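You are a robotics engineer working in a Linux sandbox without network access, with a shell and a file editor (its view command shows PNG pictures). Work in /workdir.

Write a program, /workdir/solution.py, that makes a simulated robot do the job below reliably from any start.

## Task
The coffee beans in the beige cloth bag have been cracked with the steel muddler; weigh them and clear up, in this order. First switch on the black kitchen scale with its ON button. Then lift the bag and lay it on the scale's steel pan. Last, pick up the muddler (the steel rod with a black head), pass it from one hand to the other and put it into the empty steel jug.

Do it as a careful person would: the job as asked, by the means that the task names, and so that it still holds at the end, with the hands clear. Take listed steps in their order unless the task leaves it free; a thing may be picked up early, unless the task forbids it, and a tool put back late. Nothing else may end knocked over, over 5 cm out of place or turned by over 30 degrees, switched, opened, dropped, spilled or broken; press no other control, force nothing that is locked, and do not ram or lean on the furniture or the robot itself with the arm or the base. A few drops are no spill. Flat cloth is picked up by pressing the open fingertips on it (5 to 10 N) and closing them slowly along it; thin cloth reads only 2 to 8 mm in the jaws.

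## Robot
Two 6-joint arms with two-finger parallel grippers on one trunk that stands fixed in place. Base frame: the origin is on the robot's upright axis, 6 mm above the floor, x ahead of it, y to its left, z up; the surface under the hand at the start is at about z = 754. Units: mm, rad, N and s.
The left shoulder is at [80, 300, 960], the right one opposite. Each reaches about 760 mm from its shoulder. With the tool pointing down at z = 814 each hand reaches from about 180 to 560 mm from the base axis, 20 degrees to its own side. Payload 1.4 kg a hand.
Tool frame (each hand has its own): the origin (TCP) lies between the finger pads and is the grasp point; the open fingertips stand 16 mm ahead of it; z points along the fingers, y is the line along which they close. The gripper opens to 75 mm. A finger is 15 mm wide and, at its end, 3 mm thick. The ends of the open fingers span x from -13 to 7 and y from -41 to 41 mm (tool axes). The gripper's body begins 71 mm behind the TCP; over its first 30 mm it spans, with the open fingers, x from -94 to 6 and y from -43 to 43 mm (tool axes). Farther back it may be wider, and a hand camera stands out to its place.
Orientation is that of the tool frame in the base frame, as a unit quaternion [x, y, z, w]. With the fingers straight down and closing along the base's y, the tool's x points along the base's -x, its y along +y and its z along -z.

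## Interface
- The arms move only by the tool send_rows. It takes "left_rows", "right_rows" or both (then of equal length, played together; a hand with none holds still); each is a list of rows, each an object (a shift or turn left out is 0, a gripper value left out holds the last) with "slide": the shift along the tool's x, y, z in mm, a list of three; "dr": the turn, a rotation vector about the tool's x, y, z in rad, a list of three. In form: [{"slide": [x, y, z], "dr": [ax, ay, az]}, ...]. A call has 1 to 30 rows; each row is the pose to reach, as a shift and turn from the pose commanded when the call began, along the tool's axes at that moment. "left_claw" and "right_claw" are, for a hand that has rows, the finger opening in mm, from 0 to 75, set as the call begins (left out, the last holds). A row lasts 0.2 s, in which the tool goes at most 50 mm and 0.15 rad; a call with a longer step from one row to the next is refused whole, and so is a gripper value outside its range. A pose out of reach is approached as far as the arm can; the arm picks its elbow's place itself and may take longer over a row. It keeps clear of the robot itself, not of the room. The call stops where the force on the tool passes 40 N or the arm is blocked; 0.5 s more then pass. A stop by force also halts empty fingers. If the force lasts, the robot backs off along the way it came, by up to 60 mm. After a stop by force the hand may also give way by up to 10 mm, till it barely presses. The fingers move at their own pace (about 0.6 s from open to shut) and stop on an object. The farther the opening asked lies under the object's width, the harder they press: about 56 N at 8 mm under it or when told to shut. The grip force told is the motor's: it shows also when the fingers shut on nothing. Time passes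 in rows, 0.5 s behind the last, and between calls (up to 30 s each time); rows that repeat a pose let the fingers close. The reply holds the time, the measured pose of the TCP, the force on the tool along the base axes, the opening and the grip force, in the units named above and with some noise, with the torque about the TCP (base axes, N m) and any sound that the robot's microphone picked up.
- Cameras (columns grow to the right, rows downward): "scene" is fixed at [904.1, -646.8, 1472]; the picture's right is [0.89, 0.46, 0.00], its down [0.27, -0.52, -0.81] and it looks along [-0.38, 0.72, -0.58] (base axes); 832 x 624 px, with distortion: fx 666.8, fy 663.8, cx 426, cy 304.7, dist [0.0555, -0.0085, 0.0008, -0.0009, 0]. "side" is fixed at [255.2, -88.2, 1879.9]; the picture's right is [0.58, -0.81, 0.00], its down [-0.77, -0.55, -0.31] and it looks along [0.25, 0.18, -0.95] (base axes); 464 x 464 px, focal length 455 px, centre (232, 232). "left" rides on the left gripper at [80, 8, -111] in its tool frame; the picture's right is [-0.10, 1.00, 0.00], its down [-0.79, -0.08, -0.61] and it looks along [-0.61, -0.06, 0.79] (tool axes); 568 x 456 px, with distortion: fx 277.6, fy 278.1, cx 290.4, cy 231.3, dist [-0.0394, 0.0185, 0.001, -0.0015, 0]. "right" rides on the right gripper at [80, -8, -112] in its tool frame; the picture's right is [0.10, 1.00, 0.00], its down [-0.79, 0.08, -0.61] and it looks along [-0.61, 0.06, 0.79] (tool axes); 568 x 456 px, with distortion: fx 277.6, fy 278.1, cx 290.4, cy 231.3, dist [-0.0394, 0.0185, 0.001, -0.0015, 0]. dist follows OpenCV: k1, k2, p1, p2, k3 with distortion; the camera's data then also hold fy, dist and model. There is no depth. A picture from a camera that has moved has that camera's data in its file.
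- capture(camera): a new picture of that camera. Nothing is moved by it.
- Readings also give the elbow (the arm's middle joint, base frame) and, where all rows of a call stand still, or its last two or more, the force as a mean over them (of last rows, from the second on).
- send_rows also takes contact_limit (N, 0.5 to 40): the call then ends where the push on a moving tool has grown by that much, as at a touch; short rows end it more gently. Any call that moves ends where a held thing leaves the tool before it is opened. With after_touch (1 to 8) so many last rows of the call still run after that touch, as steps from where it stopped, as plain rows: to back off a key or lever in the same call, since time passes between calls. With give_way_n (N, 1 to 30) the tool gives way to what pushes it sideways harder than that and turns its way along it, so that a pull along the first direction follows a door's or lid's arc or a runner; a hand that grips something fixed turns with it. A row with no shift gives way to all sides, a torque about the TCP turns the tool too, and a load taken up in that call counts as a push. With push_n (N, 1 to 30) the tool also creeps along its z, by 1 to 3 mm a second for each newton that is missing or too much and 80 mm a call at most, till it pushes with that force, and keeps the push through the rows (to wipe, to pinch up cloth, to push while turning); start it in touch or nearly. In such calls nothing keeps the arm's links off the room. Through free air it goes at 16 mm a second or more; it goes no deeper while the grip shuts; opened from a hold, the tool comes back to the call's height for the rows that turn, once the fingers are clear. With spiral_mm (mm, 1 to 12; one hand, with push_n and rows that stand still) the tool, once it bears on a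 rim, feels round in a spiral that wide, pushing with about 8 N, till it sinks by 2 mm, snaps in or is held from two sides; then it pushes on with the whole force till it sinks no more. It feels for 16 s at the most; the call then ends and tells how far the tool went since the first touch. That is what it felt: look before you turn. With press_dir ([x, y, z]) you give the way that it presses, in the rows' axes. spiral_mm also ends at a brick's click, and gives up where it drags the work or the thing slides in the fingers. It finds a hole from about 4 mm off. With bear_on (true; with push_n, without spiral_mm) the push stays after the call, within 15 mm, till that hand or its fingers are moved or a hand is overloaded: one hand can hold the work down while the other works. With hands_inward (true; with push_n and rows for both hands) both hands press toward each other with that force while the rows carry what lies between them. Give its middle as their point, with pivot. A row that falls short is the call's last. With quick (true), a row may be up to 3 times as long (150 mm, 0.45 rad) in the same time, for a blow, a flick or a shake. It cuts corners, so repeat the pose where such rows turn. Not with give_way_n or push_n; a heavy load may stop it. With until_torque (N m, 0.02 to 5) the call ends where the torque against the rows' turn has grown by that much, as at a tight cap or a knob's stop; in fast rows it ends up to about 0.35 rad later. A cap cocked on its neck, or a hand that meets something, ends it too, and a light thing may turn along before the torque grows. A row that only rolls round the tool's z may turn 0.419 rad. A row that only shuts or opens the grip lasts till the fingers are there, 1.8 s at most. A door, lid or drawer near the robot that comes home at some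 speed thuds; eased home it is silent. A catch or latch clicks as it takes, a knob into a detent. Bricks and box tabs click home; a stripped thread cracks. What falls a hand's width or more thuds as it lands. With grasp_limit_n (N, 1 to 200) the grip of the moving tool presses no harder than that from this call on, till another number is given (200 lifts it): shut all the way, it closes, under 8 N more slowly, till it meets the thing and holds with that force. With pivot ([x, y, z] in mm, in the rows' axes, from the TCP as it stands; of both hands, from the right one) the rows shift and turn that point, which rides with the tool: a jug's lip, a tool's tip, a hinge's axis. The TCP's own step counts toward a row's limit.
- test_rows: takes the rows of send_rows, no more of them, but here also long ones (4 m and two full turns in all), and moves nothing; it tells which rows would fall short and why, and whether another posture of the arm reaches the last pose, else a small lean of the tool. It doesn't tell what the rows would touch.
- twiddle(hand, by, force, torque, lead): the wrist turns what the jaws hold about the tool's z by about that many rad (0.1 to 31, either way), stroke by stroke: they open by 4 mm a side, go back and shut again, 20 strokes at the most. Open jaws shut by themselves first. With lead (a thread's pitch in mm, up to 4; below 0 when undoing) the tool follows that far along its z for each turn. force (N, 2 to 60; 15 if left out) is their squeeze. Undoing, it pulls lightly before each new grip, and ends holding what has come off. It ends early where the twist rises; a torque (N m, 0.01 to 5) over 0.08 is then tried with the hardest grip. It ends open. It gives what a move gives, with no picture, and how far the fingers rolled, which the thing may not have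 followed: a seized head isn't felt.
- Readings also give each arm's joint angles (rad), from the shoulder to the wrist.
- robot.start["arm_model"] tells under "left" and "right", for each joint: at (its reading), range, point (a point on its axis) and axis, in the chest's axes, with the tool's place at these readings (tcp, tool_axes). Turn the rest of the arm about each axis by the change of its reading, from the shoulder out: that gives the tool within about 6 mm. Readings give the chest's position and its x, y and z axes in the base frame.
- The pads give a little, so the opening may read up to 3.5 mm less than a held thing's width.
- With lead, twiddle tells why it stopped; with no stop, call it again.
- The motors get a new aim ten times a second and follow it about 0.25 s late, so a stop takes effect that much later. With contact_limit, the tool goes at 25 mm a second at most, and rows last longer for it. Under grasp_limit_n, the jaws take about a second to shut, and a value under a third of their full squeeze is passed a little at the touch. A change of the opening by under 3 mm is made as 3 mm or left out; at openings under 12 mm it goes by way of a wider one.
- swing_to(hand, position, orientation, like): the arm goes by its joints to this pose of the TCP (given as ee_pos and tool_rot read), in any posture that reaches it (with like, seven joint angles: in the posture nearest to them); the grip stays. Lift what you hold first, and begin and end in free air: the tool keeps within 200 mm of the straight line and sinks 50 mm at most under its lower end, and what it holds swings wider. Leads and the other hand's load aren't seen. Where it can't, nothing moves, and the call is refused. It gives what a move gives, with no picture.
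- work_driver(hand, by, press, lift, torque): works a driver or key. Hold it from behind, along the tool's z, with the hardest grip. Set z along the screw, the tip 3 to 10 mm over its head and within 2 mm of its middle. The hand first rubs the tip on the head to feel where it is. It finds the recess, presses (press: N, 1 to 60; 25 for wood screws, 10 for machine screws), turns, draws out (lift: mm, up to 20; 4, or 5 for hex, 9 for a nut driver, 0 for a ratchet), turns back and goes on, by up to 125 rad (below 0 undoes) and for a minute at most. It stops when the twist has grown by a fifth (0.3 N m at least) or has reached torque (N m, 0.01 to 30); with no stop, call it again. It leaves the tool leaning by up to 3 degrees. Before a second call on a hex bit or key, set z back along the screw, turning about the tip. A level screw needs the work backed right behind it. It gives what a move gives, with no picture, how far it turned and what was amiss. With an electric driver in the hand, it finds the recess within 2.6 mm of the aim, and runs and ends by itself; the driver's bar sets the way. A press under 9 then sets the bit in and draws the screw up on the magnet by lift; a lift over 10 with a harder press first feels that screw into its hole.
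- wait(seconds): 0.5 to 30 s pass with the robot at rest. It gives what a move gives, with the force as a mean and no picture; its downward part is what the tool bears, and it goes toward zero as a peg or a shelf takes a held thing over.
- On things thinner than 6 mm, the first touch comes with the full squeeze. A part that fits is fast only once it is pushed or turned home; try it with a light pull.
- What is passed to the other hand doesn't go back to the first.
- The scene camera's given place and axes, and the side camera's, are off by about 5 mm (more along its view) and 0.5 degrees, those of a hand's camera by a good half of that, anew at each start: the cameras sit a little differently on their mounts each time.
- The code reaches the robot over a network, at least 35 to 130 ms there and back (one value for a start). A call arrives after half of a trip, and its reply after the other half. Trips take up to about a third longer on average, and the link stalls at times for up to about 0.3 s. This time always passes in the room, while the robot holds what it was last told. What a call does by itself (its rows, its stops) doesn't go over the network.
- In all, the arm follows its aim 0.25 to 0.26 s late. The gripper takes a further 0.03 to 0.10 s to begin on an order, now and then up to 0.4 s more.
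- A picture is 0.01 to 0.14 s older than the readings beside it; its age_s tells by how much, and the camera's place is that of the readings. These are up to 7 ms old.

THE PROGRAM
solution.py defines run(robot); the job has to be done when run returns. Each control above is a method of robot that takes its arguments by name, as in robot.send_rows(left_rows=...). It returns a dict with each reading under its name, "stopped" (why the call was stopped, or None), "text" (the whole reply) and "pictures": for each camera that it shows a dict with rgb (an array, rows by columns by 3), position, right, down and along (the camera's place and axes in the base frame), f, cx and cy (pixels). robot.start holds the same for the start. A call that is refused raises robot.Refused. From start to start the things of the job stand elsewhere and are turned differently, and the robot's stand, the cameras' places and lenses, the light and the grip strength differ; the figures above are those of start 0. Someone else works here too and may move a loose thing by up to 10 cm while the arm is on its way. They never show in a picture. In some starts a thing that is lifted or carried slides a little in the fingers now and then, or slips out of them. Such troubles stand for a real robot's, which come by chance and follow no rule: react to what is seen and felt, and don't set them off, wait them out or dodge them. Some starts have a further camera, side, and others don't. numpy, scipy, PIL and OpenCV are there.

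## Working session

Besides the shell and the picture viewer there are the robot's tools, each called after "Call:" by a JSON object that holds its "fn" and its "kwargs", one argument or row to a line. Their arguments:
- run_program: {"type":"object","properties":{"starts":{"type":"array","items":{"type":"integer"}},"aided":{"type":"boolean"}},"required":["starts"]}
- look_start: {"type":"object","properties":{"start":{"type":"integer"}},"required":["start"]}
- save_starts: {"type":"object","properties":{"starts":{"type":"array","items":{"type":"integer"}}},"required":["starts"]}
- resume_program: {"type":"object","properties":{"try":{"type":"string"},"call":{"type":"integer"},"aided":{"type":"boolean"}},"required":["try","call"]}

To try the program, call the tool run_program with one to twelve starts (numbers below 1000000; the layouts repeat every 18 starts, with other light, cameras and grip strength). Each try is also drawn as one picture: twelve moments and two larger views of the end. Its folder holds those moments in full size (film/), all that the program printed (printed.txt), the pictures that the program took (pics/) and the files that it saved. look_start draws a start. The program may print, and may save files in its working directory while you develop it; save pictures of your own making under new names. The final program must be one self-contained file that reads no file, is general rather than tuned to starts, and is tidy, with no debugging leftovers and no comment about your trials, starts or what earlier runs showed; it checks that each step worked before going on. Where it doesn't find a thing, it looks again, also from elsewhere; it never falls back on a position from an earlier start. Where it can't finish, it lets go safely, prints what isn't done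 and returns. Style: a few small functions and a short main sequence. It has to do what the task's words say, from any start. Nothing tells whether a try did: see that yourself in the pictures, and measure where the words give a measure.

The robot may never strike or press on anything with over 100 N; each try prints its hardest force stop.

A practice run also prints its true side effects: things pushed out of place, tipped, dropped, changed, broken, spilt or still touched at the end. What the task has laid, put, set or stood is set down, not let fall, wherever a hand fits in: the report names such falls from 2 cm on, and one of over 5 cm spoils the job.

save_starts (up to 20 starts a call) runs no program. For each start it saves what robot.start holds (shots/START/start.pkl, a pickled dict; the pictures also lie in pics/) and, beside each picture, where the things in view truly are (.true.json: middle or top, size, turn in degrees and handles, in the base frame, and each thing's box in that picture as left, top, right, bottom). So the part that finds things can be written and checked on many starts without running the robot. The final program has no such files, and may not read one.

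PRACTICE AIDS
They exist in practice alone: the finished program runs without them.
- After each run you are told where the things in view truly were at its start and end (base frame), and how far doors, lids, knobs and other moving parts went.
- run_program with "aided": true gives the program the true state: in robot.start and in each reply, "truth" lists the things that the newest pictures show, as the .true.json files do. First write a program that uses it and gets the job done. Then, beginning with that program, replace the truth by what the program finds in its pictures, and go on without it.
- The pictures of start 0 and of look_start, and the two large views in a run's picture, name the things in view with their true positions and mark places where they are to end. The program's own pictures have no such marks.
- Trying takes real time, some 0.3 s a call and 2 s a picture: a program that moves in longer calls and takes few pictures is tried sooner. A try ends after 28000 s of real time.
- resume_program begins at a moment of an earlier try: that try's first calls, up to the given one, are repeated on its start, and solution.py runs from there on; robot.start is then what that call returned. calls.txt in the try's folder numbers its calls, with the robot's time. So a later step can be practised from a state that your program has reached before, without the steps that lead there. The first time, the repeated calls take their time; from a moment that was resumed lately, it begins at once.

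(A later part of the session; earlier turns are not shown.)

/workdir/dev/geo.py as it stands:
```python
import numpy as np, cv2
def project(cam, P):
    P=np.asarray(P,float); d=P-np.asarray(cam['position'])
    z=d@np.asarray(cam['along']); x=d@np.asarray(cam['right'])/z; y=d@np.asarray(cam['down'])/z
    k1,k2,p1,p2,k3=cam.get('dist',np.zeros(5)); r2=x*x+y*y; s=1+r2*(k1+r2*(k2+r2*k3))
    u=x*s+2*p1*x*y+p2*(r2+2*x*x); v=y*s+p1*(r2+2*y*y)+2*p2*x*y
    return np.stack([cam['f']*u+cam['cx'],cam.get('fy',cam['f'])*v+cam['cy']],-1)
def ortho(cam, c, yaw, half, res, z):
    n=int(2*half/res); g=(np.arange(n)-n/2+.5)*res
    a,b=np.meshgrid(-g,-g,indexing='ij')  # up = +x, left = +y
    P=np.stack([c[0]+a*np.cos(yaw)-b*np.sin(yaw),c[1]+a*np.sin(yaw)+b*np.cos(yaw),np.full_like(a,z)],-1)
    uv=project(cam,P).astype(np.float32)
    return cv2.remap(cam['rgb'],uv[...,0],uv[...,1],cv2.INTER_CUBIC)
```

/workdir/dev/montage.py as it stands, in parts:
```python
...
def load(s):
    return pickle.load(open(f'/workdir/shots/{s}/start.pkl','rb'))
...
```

View /workdir/out/z.png

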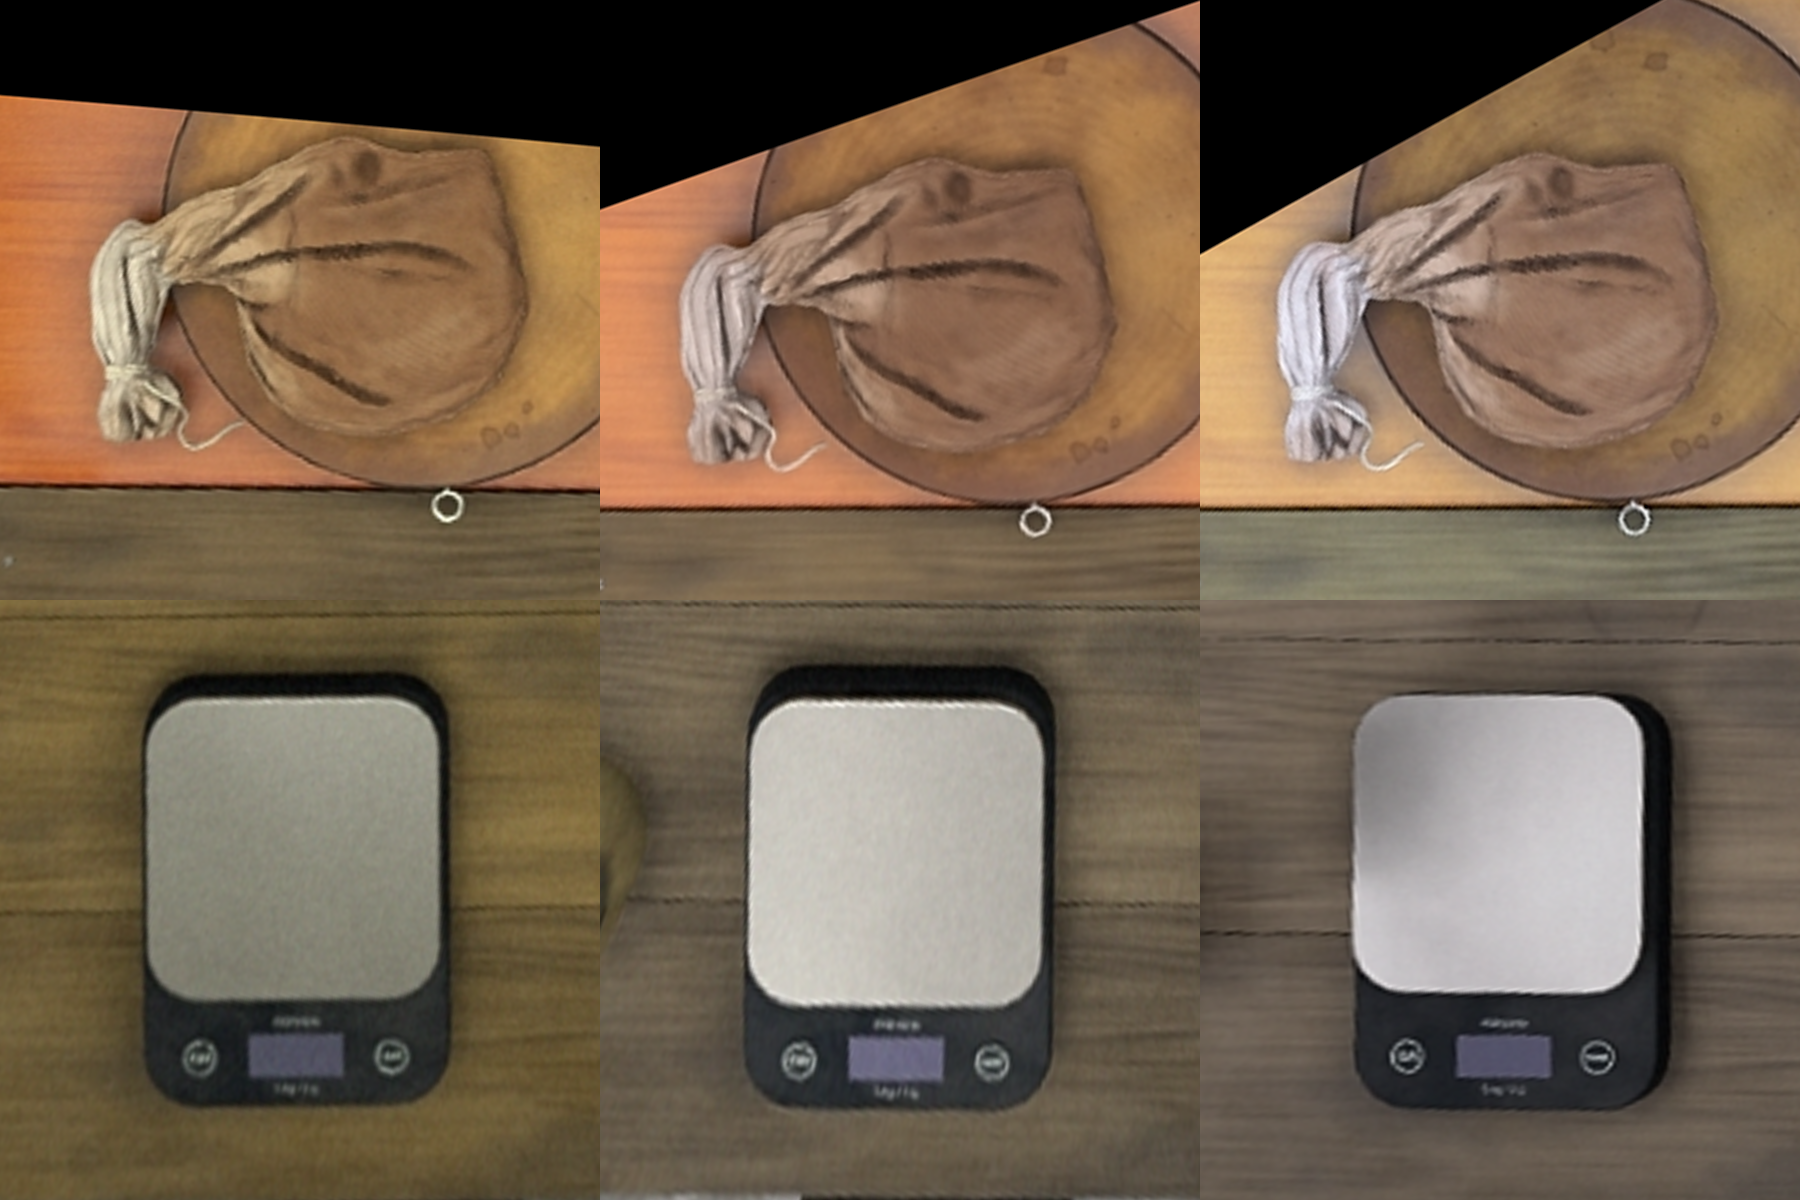

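```bash
cd /workdir/dev; cat > kin.py <<'E'
import numpy as np
from scipy.spatial.transform import Rotation as Rot
SIDE={'left':1,'right':-1}
UPPER,FORE,BEND,WRIST,HAND,CRANK=264.0,252.3,0.2402,74.0,166.3,43.7
def pose(p,R):
    T=np.eye(4); T[:3,:3]=R; T[:3,3]=p; return T
def rot(v): return Rot.from_rotvec(v).as_matrix()
def fk(hand,q,full=False):
    s=SIDE[hand]; q0,q1,_,q3,q4,q5,q6=q
    A=rot([0,0,-s*q0]); base=np.array([60,300*s,960.])
    u=lambda a:A@np.array([np.sin(a),0,np.cos(a)])
    sh=base+A@[20,0,0]; el=sh+UPPER*u(q1); wr=el+FORE*u(q1+q3-BEND); w=wr+WRIST*u(q1+q3+q4)
    R=A@rot([0,q1+q3+q4,0])@rot([-s*(q5-np.pi/2),0,0])@rot([0,0,-s*q6])
    T=pose(w+R@[CRANK,0,HAND],R)
    return (T,np.array([sh,el,wr,w])) if full else T
LO=np.array([-2.58,-1.535,-1,0.035,-1.535,0.035,-2.059]);HI=np.array([3.019,2.059,1,3.054,1.535,3.106,2.059])
def ik(hand,T):
    s=SIDE[hand]; R=T[:3,:3]; w=T[:3,3]-R@[CRANK,0,HAND]-[60,300*s,960.]
    phi=np.arctan2(w[1],w[0]); A=rot([0,0,phi]); B=A.T@R; w=A.T@w-[20,0,0]
    pitch=np.arctan2(B[0,2],B[2,2])%(2*np.pi); C=rot([0,-pitch,0])@B
    yaw=np.arctan2(-C[1,2],C[2,2]); D=rot([-yaw,0,0])@C; roll=np.arctan2(D[1,0],D[0,0])
    x,z=w[0]-WRIST*np.sin(pitch),w[2]-WRIST*np.cos(pitch); d=np.hypot(x,z)
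    c=(d*d-UPPER**2-FORE**2)/(2*UPPER*FORE); e=np.arccos(np.clip(c,-1,1))
    q1=np.arctan2(x,z)-np.arctan2(FORE*np.sin(e),UPPER+FORE*np.cos(e))
    q=np.array([-s*phi,q1,0,e+BEND,pitch-q1-e-BEND,np.pi/2-s*yaw,-s*roll])
    return q,UPPER+FORE-d
def tool(az,dip,roll=0.):
    """fingers toward azimuth az, dip below the horizon"""
    return rot([0,0,az])@rot([0,np.pi/2+dip,0])@rot([0,0,roll])
if __name__=='__main__':
    from montage import *
    d=load(0)
    def fkm(m,q):
        T=pose(np.array(m['tcp']),np.array(m['tool_axes']).T)
        for i in range(6,-1,-1):
            R=rot(np.array(m['axis'][i])*(q[i]-m['at'][i])); p=np.array(m['point'][i]); T=pose(p-R@p,R)@T
        T[2,3]+=960; return T
    rng=np.random.default_rng(0)
    for h in SIDE:
        for k in range(4):
            q=np.array(d['arm_model'][h]['at'])+rng.uniform(-.5,.5,7); q[2]=0
            a=fk(h,q); b=fkm(d['arm_model'][h],q); print(np.abs(a-b)[:3,3].round(2),np.abs(a-b)[:3,:3].max().round(4),np.abs(ik(h,a)[0]-q).max())
E
python3 kin.py
cat > lab.py <<'E'
import sys,os,pickle,time
import numpy as np
from kin import *
np.set_printoptions(precision=2,suppress=True,linewidth=160)
class Lab:
    def __init__(s,robot):
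        s.r=robot; s.last=robot.start; s.log=[]; s.cmd={h:s.meas(h) for h in SIDE}; s.keep('start',robot.start)
    def keep(s,tag,d): s.log.append((tag,d,{h:s.cmd[h].copy() for h in s.cmd}))
    def meas(s,h): return pose(s.last[h+'_ee_pos'],Rot.from_quat(s.last[h+'_tool_rot']).as_matrix())
    def go(s,tag='',speed=30,turn=.1,hold=0,kw={},**T):
        n=1
        for h,t in T.items():
            D=np.linalg.inv(s.cmd[h])@t
            n=max(n,int(np.ceil(max(np.linalg.norm(D[:3,3])/speed,np.linalg.norm(Rot.from_matrix(D[:3,:3]).as_rotvec())/turn))))
        path={}
        for h,t in T.items():
            D=np.linalg.inv(s.cmd[h])@t; rv=Rot.from_matrix(D[:3,:3]).as_rotvec()
            path[h]=[s.cmd[h]@pose(D[:3,3]*min(1,k/n),rot(rv*min(1,k/n))) for k in range(1,n+1+hold)]
        for i in range(0,n+hold,30):
            a={}
            for h in T:
                Ds=[np.linalg.inv(s.cmd[h])@t for t in path[h][i:i+30]]
                a[h+'_rows']=[{'slide':D[:3,3].tolist(),'dr':Rot.from_matrix(D[:3,:3]).as_rotvec().tolist()} for D in Ds]
                s.cmd[h]=path[h][i:i+30][-1]
            s.last=s.r.send_rows(**a,**kw)
            if s.last['stopped']:
                for h in T: s.cmd[h]=s.meas(h)
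                break
        s.keep(tag,s.last)
        for h in T:
            m=s.meas(h); print(tag,h,'t',s.last['clock'],'pos',m[:3,3],'err',m[:3,3]-T[h][:3,3],np.degrees(Rot.from_matrix(m[:3,:3]@T[h][:3,:3].T).as_rotvec()),'F',s.last[h+'_ft_force'],'gap',s.last[h+'_finger_gap'],s.last[h+'_grip_force'],s.last['stopped'],list(s.last.get('pictures',{})))
        return s.last
    def claw(s,h,w,n=4,**kw):
        s.last=s.r.send_rows(**{h+'_rows':[{}]*n,h+'_claw':w},**kw); s.keep('claw',s.last)
        print('claw',h,w,'->',s.last[h+'_finger_gap'],s.last[h+'_grip_force'],s.last[h+'_ee_pos'],s.last[h+'_ft_force'],s.last['stopped']); return s.last
    def cap(s,c,tag=''):
        d=s.r.capture(camera=c); s.keep(tag or 'cap_'+c,d); return d
    def save(s): pickle.dump(s.log,open('log.pkl','wb'))
def T_of(d): return {t['name']:t for t in d['truth']} if isinstance(d['truth'],list) else {t['name']:t for t in d['truth']['things']}
E
cat > e1.py <<'E'
def run(robot):
    print(os.getcwd(), os.path.exists('/workdir/dev'), os.listdir('.'), [a for a in dir(robot) if not a.startswith('_')])
    L=Lab(robot); print(robot.start.keys()); print(str(robot.start['truth'])[:300])
    T=T_of(robot.start); b=np.array(T['power button']['centre'])
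    r=L.go('up',left=pose([397,303,960],tool(0,np.pi/2)),right=pose([397,-303,960],tool(0,np.pi/2)))
    print(r['text']); print(r.keys())
    r=L.cap('scene'); print(r['text']); print(r.keys())
    for k,(off,az,dip,roll) in enumerate([([0,0,150],0,90,0),([0,0,80],0,90,0),([0,0,30],0,90,0),([0,0,80],-45,90,0),([0,0,80],-90,90,0),([0,0,80],30,90,0),([0,0,80],-40,70,0),([40,0,80],-40,110,0),([60,-40,120],-40,100,0),([0,0,80],0,90,0)]):
        L.go('p%d'%k,left=pose(b+off,tool(np.radians(az),np.radians(dip),roll)))
        L.cap('left')
    L.claw('left',0); L.cap('left'); L.cap('scene')
    L.save()
E
cat > mk.sh <<'E'
#!/bin/bash
# usage: mk.sh exp.py  -> solution.py (experiment build)
cd /workdir/dev
( sed '/^if __name__/,$d' kin.py; grep -v '^from kin' lab.py; cat geo.py; cat "$@" ) > ../solution.py
E
chmod +x mk.sh; ./mk.sh e1.py
```

```text
[0.36 0.01 0.08] 0.0002 4.440892098500626e-16
[0.22 0.15 0.08] 0.0001 6.661338147750939e-16
[0.22 0.19 0.07] 0.0001 6.661338147750939e-16
[0.23 0.26 0.06] 0.0002 1.1102230246251565e-16
[0.35 0.03 0.09] 0.0001 2.220446049250313e-16
[0.34 0.03 0.16] 0.0001 6.661338147750939e-16
[0.35 0.16 0.05] 0.0001 3.3306690738754696e-16
[0.28 0.19 0.12] 0.0001 7.771561172376096e-16
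```

Call:
{"fn": "run_program", "kwargs": {
  "starts": [0],
  "aided": true
}}

```text
start 0: the program ran to its end; ended at 25 s after 25 calls; force stops 0; side effects: none; picture: runs/003_start0/film.png
truly, at the start (base frame, mm): power button middle [351.0, 51.0, 771.0], slid to -0.0 (shut 0.0, open 1.0); cloth bag middle [816.0, 273.0, 785.0]; scale pan top [460.0, 6.0, 778.0], turned -88.0 degrees; steel muddler middle [563.0, -230.0, 767.0], turned -88.0 degrees; steel milk jug middle [484.0, 242.0, 809.0], turned -28.0 degrees; tare button middle [354.0, -45.0, 771.0], slid to -0.0 (shut 0.0, open 1.0); kitchen scale middle [430.0, 5.0, 766.0], turned -88.0 degrees; grey plastic tub middle [676.0, -499.0, 815.0], turned -88.0 degrees; drawstring middle [740.0, 339.0, 762.0]; dish rack middle [719.0, -562.0, 827.0], turned -88.0 degrees; long steel spoon middle [781.0, -482.0, 822.0], turned -88.0 degrees; steel drain tray middle [721.0, -576.0, 762.0], turned -88.0 degrees
truly, at the end (base frame, mm): power button middle [351.0, 51.0, 771.0], slid to -0.0 (shut 0.0, open 1.0); cloth bag middle [816.0, 273.0, 785.0]; scale pan top [460.0, 6.0, 778.0], turned -88.0 degrees; steel muddler middle [563.0, -230.0, 767.0], turned -88.0 degrees; steel milk jug middle [484.0, 242.0, 809.0], turned -28.0 degrees; tare button middle [354.0, -45.0, 771.0], slid to -0.0 (shut 0.0, open 1.0); kitchen scale middle [430.0, 5.0, 766.0], turned -88.0 degrees; grey plastic tub middle [676.0, -499.0, 815.0], turned -88.0 degrees; dish rack middle [719.0, -562.0, 827.0], turned -88.0 degrees; blue-handled spoon middle [800.0, -444.0, 842.0], turned 92.0 degrees; long steel spoon middle [781.0, -482.0, 822.0], turned -88.0 degrees
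truly, parts that move: power button slides from 0 (shut) to 1 (open) mm: -0 at the start, -0 to -0 on the way, -0 at the end; tare button slides from 0 (shut) to 1 (open) mm: -0 at the start, -0 to -0 on the way, -0 at the end
, -0.05]
left_finger_gap: 75.0
left_grip_force: 0.1
left_joint angles: [-0.007, 0.435, 0.0, 1.396, 1.325, 1.576, -0.005]
left_elbow: [190.9, 301.0, 1200.1]
right_ee_pos: [397.9, -303.4, 952.3]
right_tool_rot: [0.001, 1.0, -0.001, -0.009]
right_ft_force: [-3.1, 0.4, -2.9]
right_torque: [0.0, -0.06, -0.04]
right_finger_gap: 75.0
right_grip_force: 0.0
right_joint angles: [-0.009, 0.445, 0.0, 1.391, 1.321, 1.573, -0.007]
right_elbow: [194.0, -301.1, 1198.2]
left joints allow a turn about the tool's z of: [2.094, -2.094]
right joints allow a turn about the tool's z of: [2.094, -2.094]
chest position: [0.1, -0.1, 960.1]
chest axes: [[1.0, 0.0, 0.0], [0.0, 1.0, 0.0], [0.0, 0.0, 1.0]]
dict_keys(['stopped', 'text', 'clock', 'left_ee_pos', 'left_tool_rot', 'left_ft_force', 'left_torque', 'left_finger_gap', 'left_grip_force', 'left_joint angles', 'left_elbow', 'right_ee_pos', 'right_tool_rot', 'right_ft_force', 'right_torque', 'right_finger_gap', 'right_grip_force', 'right_joint angles', 'right_elbow', "left joints allow a turn about the tool's z of", "right joints allow a turn about the tool's z of", 'chest position', 'chest axes', 'truth', 'pictures'])
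taken
dict_keys(['stopped', 'text', 'taken', 'truth', 'pictures'])
p0 left t 3.6 pos [350.8  48.2 923. ] err [-0.2 -2.8  2. ] [-0.57 -0.11 -0.23] F [-6.3, 5.5, -1.7] gap 75.0 0.1 None []
p1 left t 4.8 pos [352.2  46.5 857. ] err [ 1.2 -4.5  6. ] [-0.8  -0.34 -0.23] F [-0.3, -0.6, 2.4] gap 75.0 0.0 None []
p2 left t 5.8 pos [351.3  47.7 807.8] err [ 0.3 -3.3  6.8] [-0.8  -0.34 -0.11] F [-1.0, 0.4, 2.4] gap 75.0 0.1 None []
p3 left t 8.0 pos [348.5  53.6 843.4] err [-2.5  2.6 -7.6] [0.56 0.76 0.69] F [-0.9, -0.1, -2.1] gap 75.0 0.1 None []
p4 left t 10.2 pos [351.9  52.8 848.1] err [ 0.9  1.8 -2.9] [0.41 0.57 0.49] F [5.4, -6.3, -0.3] gap 75.0 0.0 None []
p5 left t 15.0 pos [349.9  50.5 847.8] err [-1.1 -0.5 -3.2] [ 0.46  0.48 -0.34] F [5.1, -3.2, -1.2] gap 75.0 0.2 None []
p6 left t 18.2 pos [352.2  52.4 847.9] err [ 1.2  1.4 -3.1] [0.9  0.59 0.58] F [2.2, -2.2, -0.6] gap 75.0 0.1 None []
p7 left t 20.2 pos [384.5  49.  853.6] err [-6.5 -2.   2.6] [-4.86 -5.77 -0.  ] F [-4.3, 2.7, -0.8] gap 75.0 0.1 None []
p8 left t 21.2 pos [397.2  23.6 880. ] err [-13.8  12.6 -11. ] [-3.07 -3.75 -0.18] F [-5.0, 4.7, -1.0] gap 75.0 0.0 None []
p9 left t 23.4 pos [337.3  59.6 836.1] err [-13.7   8.6 -14.9] [-3.21 -3.55 -0.34] F [5.1, -4.5, -0.1] gap 75.0 0.0 None []
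claw left 0 -> 0.0 38.9 [336.9, 59.4, 836.1] [3.7, -2.1, -0.1] None
```

```bash
cd /workdir; ls runs/* runs/003_start0/*; head -c 2500 runs/003_start0/printed.txt; cat runs/003_start0/calls.txt | head -30
```

```text
runs/003_start0/calls.txt
runs/003_start0/film.png
runs/003_start0/log.pkl
runs/003_start0/printed.txt
runs/003_start0/solution.py

runs/003_start0:
calls.txt
film
film.png
log.pkl
pics
printed.txt
solution.py

runs/003_start0/film:
00_0s.png
01_1s.png
02_1s.png
03_8s.png
04_15s.png
05_15s.png
06_20s.png
07_20s.png
08_25s.png
09_25s.png
10_25s.png
11_25s.png

runs/003_start0/pics:
000_left.json
000_left.png
000_right.json
000_right.png
000_scene.json
000_scene.png
000_side.json
000_side.png
002_scene.json
002_scene.png
004_left.json
004_left.png
006_left.json
006_left.png
008_left.json
008_left.png
011_left.json
011_left.png
013_left.json
013_left.png
016_left.json
016_left.png
018_left.json
018_left.png
021_left.json
021_left.png
023_left.json
023_left.png
025_left.json
025_left.png
027_left.json
027_left.png
029_scene.json
029_scene.png
/workdir/runs/003_start0 True ['.link', 'solution.py', 'printed.txt', 'pics'] ['Refused', 'start']
dict_keys(['stopped', 'text', 'clock', 'left_ee_pos', 'left_tool_rot', 'left_ft_force', 'left_torque', 'left_finger_gap', 'left_grip_force', 'left_joint angles', 'left_elbow', 'right_ee_pos', 'right_tool_rot', 'right_ft_force', 'right_torque', 'right_finger_gap', 'right_grip_force', 'right_joint angles', 'right_elbow', 'chest position', 'chest axes', 'truth', 'pictures', 'arm_model'])
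[{'name': 'power button', 'centre': [351.0, 51.0, 771.0], 'handles': [[351.0, 51.0, 773.0]], 'moves': 'slides', 'axis': [0.0, 0.0, -1.0], 'now': -0.0, 'shut_open': [0.0, 1.0]}, {'name': 'cloth bag', 'centre': [816.0, 273.0, 785.0], 'corners': [[876.0, 186.0, 785.0], [832.0, 382.0, 768.0], [730.0, 37
up left t 1.2 pos [396.  303.3 954.9] err [-1.   0.3 -5.1] [0.34 0.8  0.11] F [-3.8, 0.5, -2.1] gap 75.0 0.1 None []
up right t 1.2 pos [ 397.9 -303.4  952.3] err [ 0.9 -0.4 -7.7] [-0.11  1.03 -0.11] F [-3.1, 0.4, -2.9] gap 75.0 0.0 None []
clock: 1.2
left_ee_pos: [396.0, 303.3, 954.9]
left_tool_rot: [-0.001, 1.0, 0.003, -0.007]
left_ft_force: [-3.8, 0.5, -2.1]
left_torque: [0.01, -0.09, -0.05]
left_finger_gap: 75.0
left_grip_force: 0.1
left_joint angles: [-0.007, 0.435, 0.0, 1.396, 1.325, 1.576, -0.005]
left_elbow: [190.9, 301.0, 1200.1]
right_ee_pos: [397.9, -303.4, 952.3]
right_tool_rot: [0.001, 1.0, -0.001, -0.009]
right_ft_force: [-3.1, 0.4, -2.9]
right_torque: [0.0, -0.06, -0.04]
right_finger_gap: 75.0
right_grip_force: 0.0
right_joint angles: [-0.009, 0.445, 0.0, 1.391, 1.321, 1.573, -0.007]
right_elbow: [194.0, -301.1, 1198.2]
left joints allow a turn about the tool's z of: [2.094, -2.094]
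right joints allow a turn about the tool's z of: [2.094, -2.094]
chest position: [0.1, -0.1, 960.1]
chest axes: [[1.0, 0.0, 0.0], [0.0, 1.0, 0.0], [0.0, 0.0, 1.0]]
dict_keys(['stopped', 'text', 'clock', 'left_ee_pos', 'left_tool_rot', 'left_ft_force', 'left_torque', 'left_finger_gap', 'left_grip_force', 'left_joint angles', 'left_elbow', 'right_ee_pos', 'right_tool_rot', 'right_ft_force', 'right_torque', 'right_finger_gap', 'right_grip_force', 'right_joint angles', 'right_elbow', "left joints allow a turn about the tool's z of", "right joints allow a turn about the tool's z of", 'chest position', 'chest axes', 'truth', 'pictures'])
taken
dict_keys(['stopped', 'text', 'taken', 'truth', 'pictures'])
p0 left t 3.6 pos [350.8  48.2 923. ] err [-0.2 -2.8  2. ] [-0.57 -0.11 -0.23] F [-6.3, 5.5, -1 1.2 s send_rows
2 1.3 s capture
3 3.6 s send_rows
4 3.7 s capture
5 4.8 s send_rows
6 4.9 s capture
7 5.8 s send_rows
8 5.9 s capture
9 8.0 s send_rows
10 8.1 s capture
11 10.2 s send_rows
12 10.3 s capture
13 15.0 s send_rows
14 15.1 s capture
15 18.2 s send_rows
16 18.3 s capture
17 20.2 s send_rows
18 20.3 s capture
19 21.2 s send_rows
20 21.3 s capture
21 23.4 s send_rows
22 23.5 s capture
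23 25.2 s send_rows
24 25.3 s capture
25 25.4 s capture
```

View /workdir/runs/003_start0/film.png

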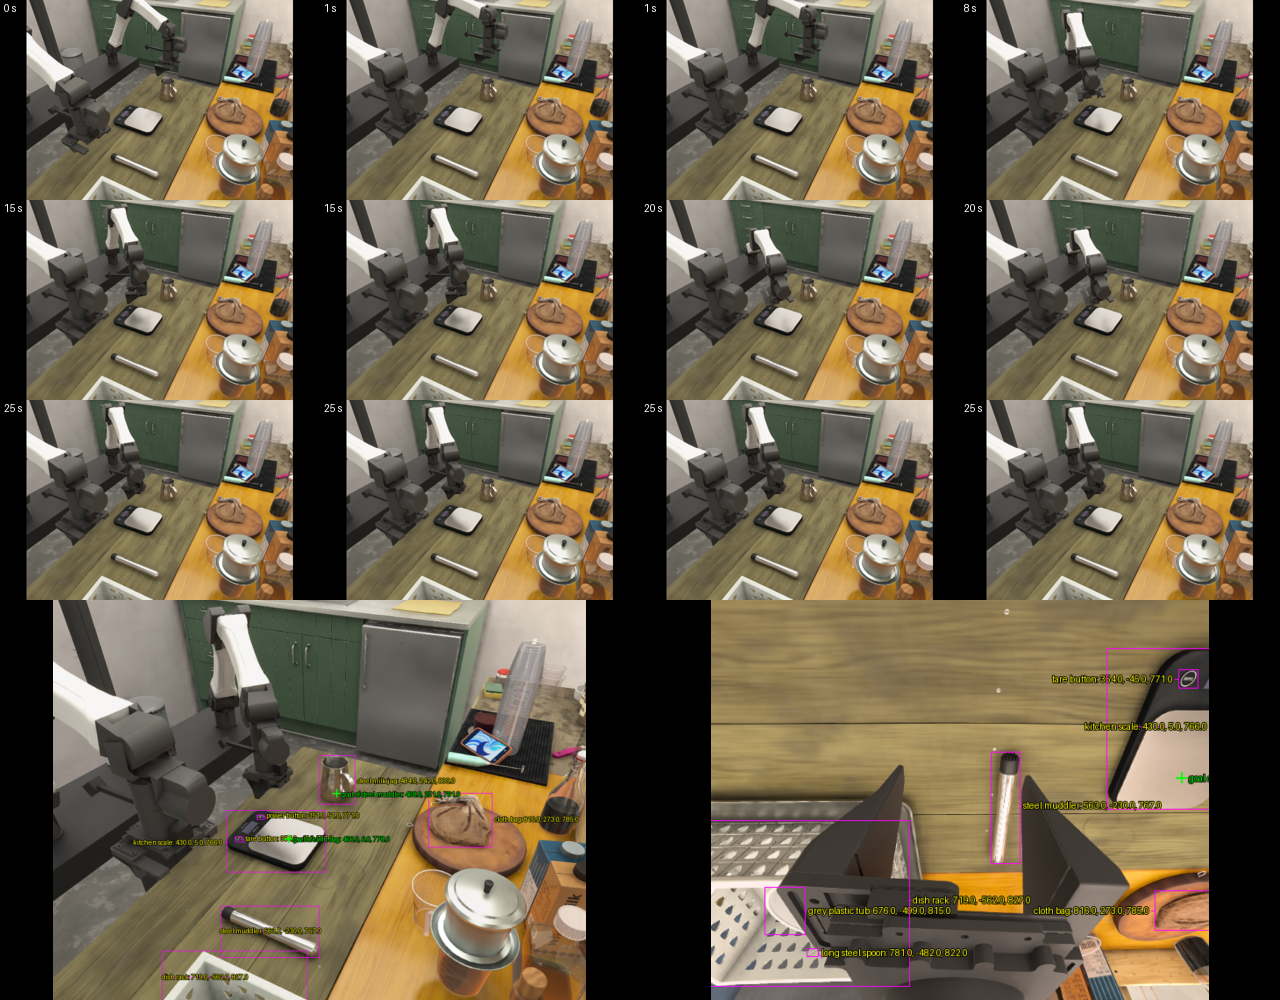

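```bash
cd /workdir/dev; cat > ov1.py <<'E'
import pickle,sys,numpy as np,cv2
from geo import *; from kin import *
log=pickle.load(open(sys.argv[1]+'/log.pkl','rb'))
T={t['name']:t for t in log[0][1]['truth']}
a=np.radians(T['scale pan']['yaw']+90); R=rot([0,0,a]); c=np.array(T['scale pan']['top'])
sq=np.array([[75,73,0],[75,-73,0],[-75,-73,0],[-75,73,0]])@R.T+c
ims=[]
for tag,d,cmd in log[1:]:
    for n,p in d['pictures'].items():
        if n in('left','right'):
            im=p['rgb'].copy()
            cv2.polylines(im,[project(p,sq).round().astype(np.int32)],True,(255,0,0),1)
            for b in ('power button','tare button'): cv2.drawMarker(im,tuple(project(p,T[b]['handles'][0]).round().astype(int).tolist()),(255,0,0),0,10)
            ims.append(im)
while len(ims)%4: ims.append(ims[0]*0)
m=np.vstack([np.hstack(ims[i:i+4]) for i in range(0,len(ims),4)])
cv2.imwrite('../out/z.png',cv2.resize(m,None,fx=.85,fy=.85,interpolation=cv2.INTER_AREA)[...,::-1])
E
python3 ov1.py ../runs/003_start0
```

```text
(no output)
```

View /workdir/out/z.png

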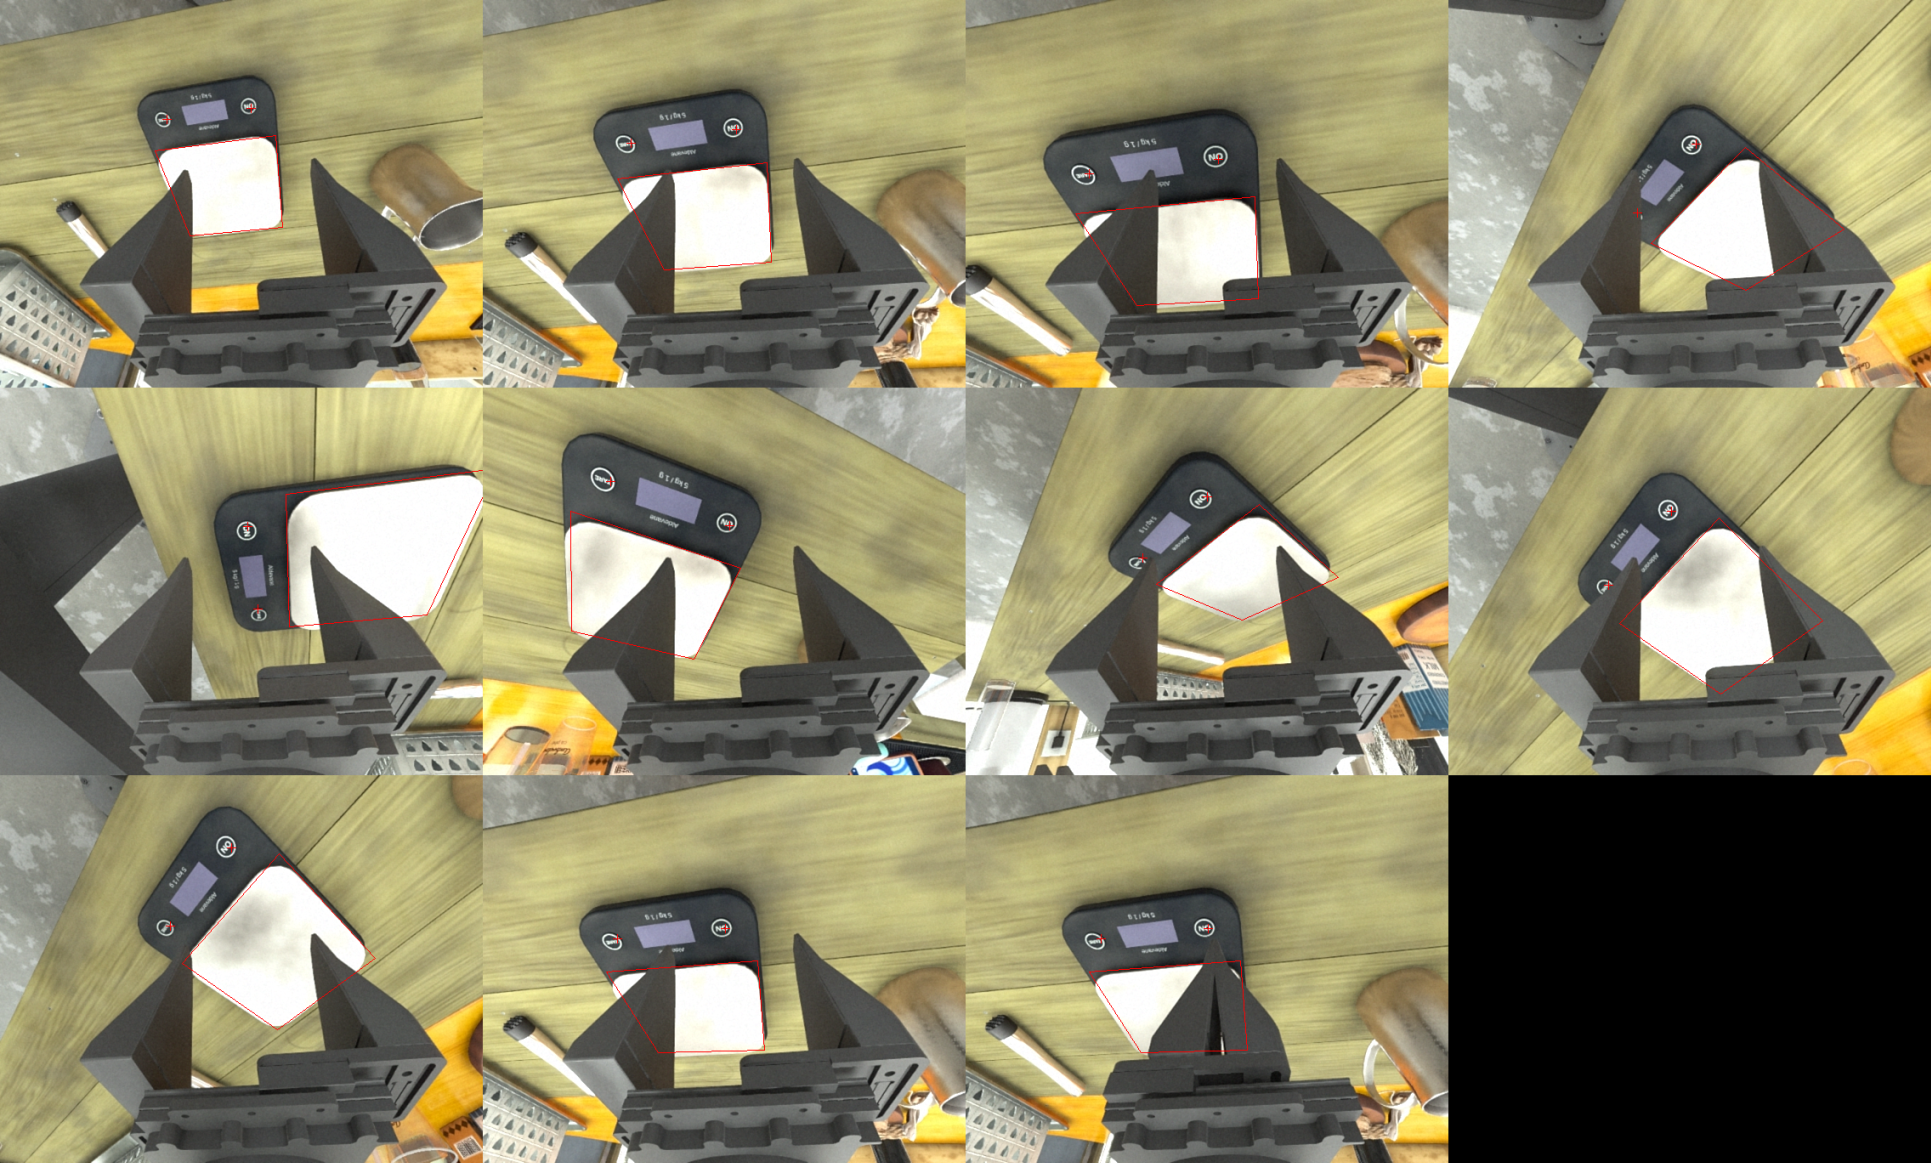

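```bash
cd /workdir/dev; cat > e2.py <<'E'
def bag(L,tag):
    d=L.cap('scene',tag); t=T_of(d)
    for n in('cloth bag','drawstring','round wooden board'):
        if n in t: print('   ',n,{k:v for k,v in t[n].items() if k in('centre','corners','top_z','foot_top_z','size')})
def run(robot):
    L=Lab(robot); T=T_of(robot.start); a=np.radians(T['scale pan']['yaw']+90)
    table=T['kitchen scale']['foot_top_z'][0]
    c=np.array(T['cloth bag']['centre'])+rot([0,0,a])@[0,-32,0]
    h='left'; base=np.array([60,300,0.]); az=np.arctan2(*(c-base)[1::-1]); u=np.array([np.cos(az),np.sin(az),0])
    def at(r,z,dip):
        T=pose(base+u*r+[0,0,table+z],tool(az,np.radians(dip))); print('   ik',*ik(h,T)); return T
    print('centre r',np.linalg.norm((c-base)[:2]))
    L.go('up',left=pose([397,303,970],tool(0,np.pi/2)))
    L.go('a',left=at(520,200,70)); L.cap('left')
    L.go('b',left=at(620,130,50)); L.cap('left')
    L.go('c',left=at(700,80,35)); L.cap('left'); bag(L,'c')
    L.go('d',left=at(704,50,35),speed=10); L.cap('left')
    L.go('e',left=at(704,40,35),speed=5); L.cap('left')
    L.go('f',left=at(704,30,35),speed=5); L.cap('left');bag(L,'f')
    L.claw(h,45); L.cap('left')
    L.claw(h,20); L.cap('left')
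    L.claw(h,0); L.cap('left');bag(L,'g')
    L.go('h',left=at(690,80,35),speed=10); L.cap('left');bag(L,'h')
    L.go('i',left=at(670,160,35),speed=10); L.cap('left');bag(L,'i')
    L.go('j',left=at(600,250,35),speed=10); L.cap('left');bag(L,'j')
    L.save()
E
./mk.sh e2.py
cat > sheet.py <<'E'
"""sheet.py run cam[:crop around thing[:half]] ... -> out/z.png"""
import pickle,sys,numpy as np,cv2,glob
from geo import *
run=sorted(glob.glob('/workdir/runs/%s*'%sys.argv[1]))[-1]
log=pickle.load(open(run+'/log.pkl','rb'))
ims=[]
for spec in sys.argv[2:]:
  cam,*rest=spec.split(':')
  for i,(tag,d,cmd) in enumerate(log[1:]):
    for n,p in d['pictures'].items():
        if n==cam:
            im=p['rgb']
            if rest:
                u,v=project(p,eval(rest[0])); hw=int(rest[1]) if len(rest)>1 else 120
                im=cv2.warpAffine(im,np.float32([[1,0,hw*1.25-u],[0,1,hw-v]]),(int(hw*2.5),2*hw))
            im=cv2.resize(im,(400,320),interpolation=cv2.INTER_AREA if im.shape[1]>400 else cv2.INTER_CUBIC).copy()
            cv2.putText(im,log[i][0]+'/'+tag,(5,20),0,.6,(255,0,0),2); ims.append(im)
W=4 if len(ims)>6 else 3
while len(ims)%W: ims.append(ims[0]*0)
cv2.imwrite('/workdir/out/z.png',np.vstack([np.hstack(ims[i:i+W]) for i in range(0,len(ims),W)])[...,::-1])
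E
```

```text
(no output)
```

Call:
{"fn": "run_program", "kwargs": {
  "starts": [4],
  "aided": true
}}

```text
start 4: the program ran to its end; ended at 33 s after 31 calls; force stops 0; side effects: none; picture: runs/004_start4/film.png
truly, at the start (base frame, mm): power button middle [320.0, 23.0, 779.0], slid to -0.0 (shut 0.0, open 1.0); cloth bag middle [812.0, 178.0, 793.0]; scale pan top [423.0, -36.0, 786.0], turned -96.0 degrees; steel muddler middle [491.0, -285.0, 775.0], turned -96.0 degrees; steel milk jug middle [363.0, 161.0, 817.0], turned -87.0 degrees; tare button middle [310.0, -72.0, 779.0], slid to -0.0 (shut 0.0, open 1.0); kitchen scale middle [393.0, -33.0, 774.0], turned -96.0 degrees; grey plastic tub middle [564.0, -567.0, 823.0], turned -96.0 degrees; drawstring middle [746.0, 253.0, 770.0]; long steel spoon middle [671.0, -565.0, 830.0], turned -96.0 degrees; blue-handled spoon middle [695.0, -530.0, 850.0], turned 84.0 degrees; dish rack middle [598.0, -636.0, 835.0], turned -96.0 degrees; green plastic spoon middle [724.0, -530.0, 839.0], turned 84.0 degrees; steel drain tray middle [598.0, -650.0, 770.0], turned -96.0 degrees; clear plastic cup middle [784.0, -147.0, 812.0], turned -76.0 degrees
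truly, at the end (base frame, mm): power button middle [320.0, 23.0, 779.0], slid to -0.0 (shut 0.0, open 1.0); cloth bag middle [832.0, 176.0, 793.0]; scale pan top [423.0, -36.0, 786.0], turned -96.0 degrees; steel muddler middle [491.0, -285.0, 775.0], turned -96.0 degrees; steel milk jug middle [363.0, 161.0, 817.0], turned -87.0 degrees; drawstring middle [741.0, 241.0, 770.0]; tare button middle [310.0, -72.0, 779.0], slid to -0.0 (shut 0.0, open 1.0); round wooden board middle [825.0, 123.0, 775.0], turned -96.0 degrees; kitchen scale middle [393.0, -33.0, 774.0], turned -96.0 degrees; grey plastic tub middle [564.0, -567.0, 823.0], turned -96.0 degrees; long steel spoon middle [671.0, -565.0, 830.0], turned -96.0 degrees; blue-handled spoon middle [695.0, -530.0, 850.0], turned 84.0 degrees; wire clasp middle [1028.0, 260.0, 917.0], turned to -0.0 degrees (shut 0.0, open 100.0); dish rack middle [598.0, -636.0, 835.0], turned -96.0 degrees; swing stopper middle [1041.0, 259.0, 972.0], turned to 0.0 degrees (shut 0.0, open 110.0); milk frother middle [808.0, 492.0, 785.0], turned -74.0 degrees
truly, parts that move: power button slides from 0 (shut) to 1 (open) mm: -0 at the start, -0 to -0 on the way, -0 at the end; tare button slides from 0 (shut) to 1 (open) mm: -0 at the start, -0 to -0 on the way, -0 at the end; frother button slides from 0 (shut) to 1 (open) mm: -0 at the start, -0 to -0 on the way, -0 at the end; wire clasp turns from 0 (shut) to 100 (open) degrees: -0 at the start, -0 to -0 on the way, -0 at the end; swing stopper turns from 0 (shut) to 110 (open) degrees: 0 at the start, 0 to 0 on the way, 0 at the end
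0.2 [761.1, 154.6, 823.7] [-4.6, 0.5, 2.5] None
claw left 0 -> 0.7 0.7 [761.5, 154.3, 823.4] [-7.3, 2.8, 3.7] None
    cloth bag {'centre': [832.0, 176.0, 793.0], 'corners': [[904.0, 99.0, 793.0], [834.0, 287.0, 776.0], [733.0, 268.0, 776.0], [802.0, 80.0, 792.0]], 'top_z': 812.0}
    drawstring {'centre': [741.0, 241.0, 770.0], 'corners': [[765.0, 256.0, 780.0], [765.0, 256.0, 780.0], [725.0, 241.0, 764.0], [735.0, 217.0, 764.0]], 'top_z': 782.0}
    round wooden board {'centre': [825.0, 123.0, 775.0], 'size': [264.0, 284.0, 25.0], 'foot_top_z': [762.0, 787.0]}
   ik [ 0.2   1.22  0.    0.72  0.23  1.57 -0.  ] 14.981124467747009
h left t 26.7 pos [737.2 160.5 832.5] err [ 1.32 -0.63 -9.5 ] [0.13 0.41 0.01] F [8.7, -1.3, -2.4] gap 0.7 0.1 None []
    cloth bag {'centre': [832.0, 176.0, 793.0], 'corners': [[905.0, 99.0, 793.0], [834.0, 287.0, 776.0], [733.0, 268.0, 776.0], [802.0, 80.0, 792.0]], 'top_z': 812.0}
    drawstring {'centre': [741.0, 241.0, 770.0], 'corners': [[765.0, 256.0, 780.0], [765.0, 256.0, 780.0], [726.0, 238.0, 764.0], [735.0, 217.0, 764.0]], 'top_z': 782.0}
    round wooden board {'centre': [825.0, 123.0, 775.0], 'size': [264.0, 284.0, 25.0], 'foot_top_z': [762.0, 787.0]}
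   ik [ 0.2   1.03  0.    0.79  0.37  1.57 -0.  ] 19.216434869970215
i left t 29.2 pos [716.  165.8 911. ] err [ -0.29   0.65 -11.  ] [0.1  0.67 0.11] F [1.0, 0.6, -1.2] gap 0.7 0.0 None []
    cloth bag {'centre': [832.0, 176.0, 793.0], 'corners': [[905.0, 99.0, 793.0], [834.0, 287.0, 776.0], [733.0, 268.0, 776.0], [802.0, 80.0, 792.0]], 'top_z': 812.0}
    drawstring {'centre': [741.0, 241.0, 770.0], 'corners': [[765.0, 256.0, 780.0], [765.0, 256.0, 780.0], [726.0, 238.0, 764.0], [735.0, 217.0, 764.0]], 'top_z': 782.0}
    round wooden board {'centre': [825.0, 123.0, 775.0], 'size': [264.0, 284.0, 25.0], 'foot_top_z': [762.0, 787.0]}
   ik [ 0.2   0.63  0.    1.13  0.42  1.57 -0.  ] 49.873405221078315
j left t 32.4 pos [ 651.7  179.4 1006.1] err [ 3.98  0.16 -5.9 ] [0.05 0.16 0.11] F [10.0, -1.6, 1.4] gap 0.7 0.1 None []
    cloth bag {'centre': [832.0, 176.0, 793.0], 'corners': [[905.0, 99.0, 793.0], [834.0, 287.0, 776.0], [733.0, 268.0, 776.0], [802.0, 80.0, 792.0]], 'top_z': 812.0}
    drawstring {'centre': [741.0, 241.0, 770.0], 'corners': [[765.0, 256.0, 780.0], [765.0, 256.0, 780.0], [726.0, 238.0, 764.0], [735.0, 217.0, 764.0]], 'top_z': 782.0}
    round wooden board {'centre': [825.0, 123.0, 775.0], 'size': [264.0, 284.0, 25.0], 'foot_top_z': [762.0, 787.0]}
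```

```bash
cd /workdir/dev; grep -v -e drawstr -e wooden ../runs/004*/printed.txt | head -24 | cut -c1-200; python3 sheet.py 004 left "scene:[780,170,790]:70"
```

```text
centre r 764.2947605988738
up left t 1.2 pos [397.5 300.8 964.3] err [ 0.5 -2.2 -5.7] [ 0.34  0.57 -0.34] F [-3.7, 0.0, -2.3] gap 74.9 0.0 None []
   ik [0.2  1.08 0.   0.24 1.47 1.57 0.  ] -2.8318953361840613
a left t 3.2 pos [570.7 198.5 964.6] err [1.34 3.16 2.6 ] [-0.5  -1.26  0.47] F [-2.9, 1.0, -0.2] gap 74.9 0.0 None []
   ik [0.2  1.03 0.   0.74 0.67 1.57 0.  ] 16.06030254549262
b left t 4.8 pos [666.8 174.5 904.9] err [-0.51 -0.72 12.9 ] [ 0.02 -1.06  0.18] F [0.8, 0.3, 2.3] gap 74.9 0.0 None []
   ik [0.2  1.33 0.   0.52 0.34 1.57 0.  ] 5.041673861989295
c left t 6.3 pos [742.5 158.  849.2] err [-3.18 -1.12  7.2 ] [ 0.09 -0.51 -0.1 ] F [1.1, -1.4, 1.8] gap 74.9 0.1 None []
    cloth bag {'centre': [812.0, 178.0, 793.0], 'corners': [[860.0, 82.0, 793.0], [844.0, 283.0, 776.0], [742.0, 289.0, 776.0], [756.0, 94.0, 793.0]], 'top_z': 813.0}
   ik [0.2  1.41 0.   0.47 0.3  1.57 0.  ] 3.4362571226032514
d left t 7.8 pos [749.7 155.9 826.3] err [ 0.11 -2.41 14.3 ] [-0.1  -0.85 -0.3 ] F [-10.5, 1.0, 3.0] gap 74.9 0.0 None []
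   ik [0.2  1.42 0.   0.48 0.28 1.57 0.  ] 3.8386146074996077
e left t 8.8 pos [754.7 154.3 825.9] err [ 5.11 -4.01 23.9 ] [-0.45 -2.31 -0.42] F [4.0, -1.4, 2.8] gap 74.9 0.0 None []
   ik [0.2  1.44 0.   0.49 0.25 1.57 0.  ] 4.046035370550726
f left t 9.9 pos [758.2 153.1 825. ] err [ 8.61 -5.21 33.  ] [-0.93 -3.45 -0.48] F [4.9, -1.6, 3.6] gap 74.9 0.0 None []
    cloth bag {'centre': [821.0, 179.0, 793.0], 'corners': [[876.0, 88.0, 793.0], [844.0, 286.0, 776.0], [741.0, 284.0, 776.0], [771.0, 91.0, 792.0]], 'top_z': 813.0}
claw left 45 -> 45.1 0.0 [760.2, 153.1, 823.8] [-6.2, 0.6, 3.1] None
claw left 20 -> 20.4 0.2 [761.1, 154.6, 823.7] [-4.6, 0.5, 2.5] None
claw left 0 -> 0.7 0.7 [761.5, 154.3, 823.4] [-7.3, 2.8, 3.7] None
    cloth bag {'centre': [832.0, 176.0, 793.0], 'corners': [[904.0, 99.0, 793.0], [834.0, 287.0, 776.0], [733.0, 268.0, 776.0], [802.0, 80.0, 792.0]], 'top_z': 812.0}
   ik [ 0.2   1.22  0.    0.72  0.23  1.57 -0.  ] 14.981124467747009
h left t 26.7 pos [737.2 160.5 832.5] err [ 1.32 -0.63 -9.5 ] [0.13 0.41 0.01] F [8.7, -1.3, -2.4] gap 0.7 0.1 None []
    cloth bag {'centre': [832.0, 176.0, 793.0], 'corners': [[905.0, 99.0, 793.0], [834.0, 287.0, 776.0], [733.0, 268.0, 776.0], [802.0, 80.0, 792.0]], 'top_z': 812.0}
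   ik [ 0.2   1.03  0.    0.79  0.37  1.57 -0.  ] 19.216434869970215
```

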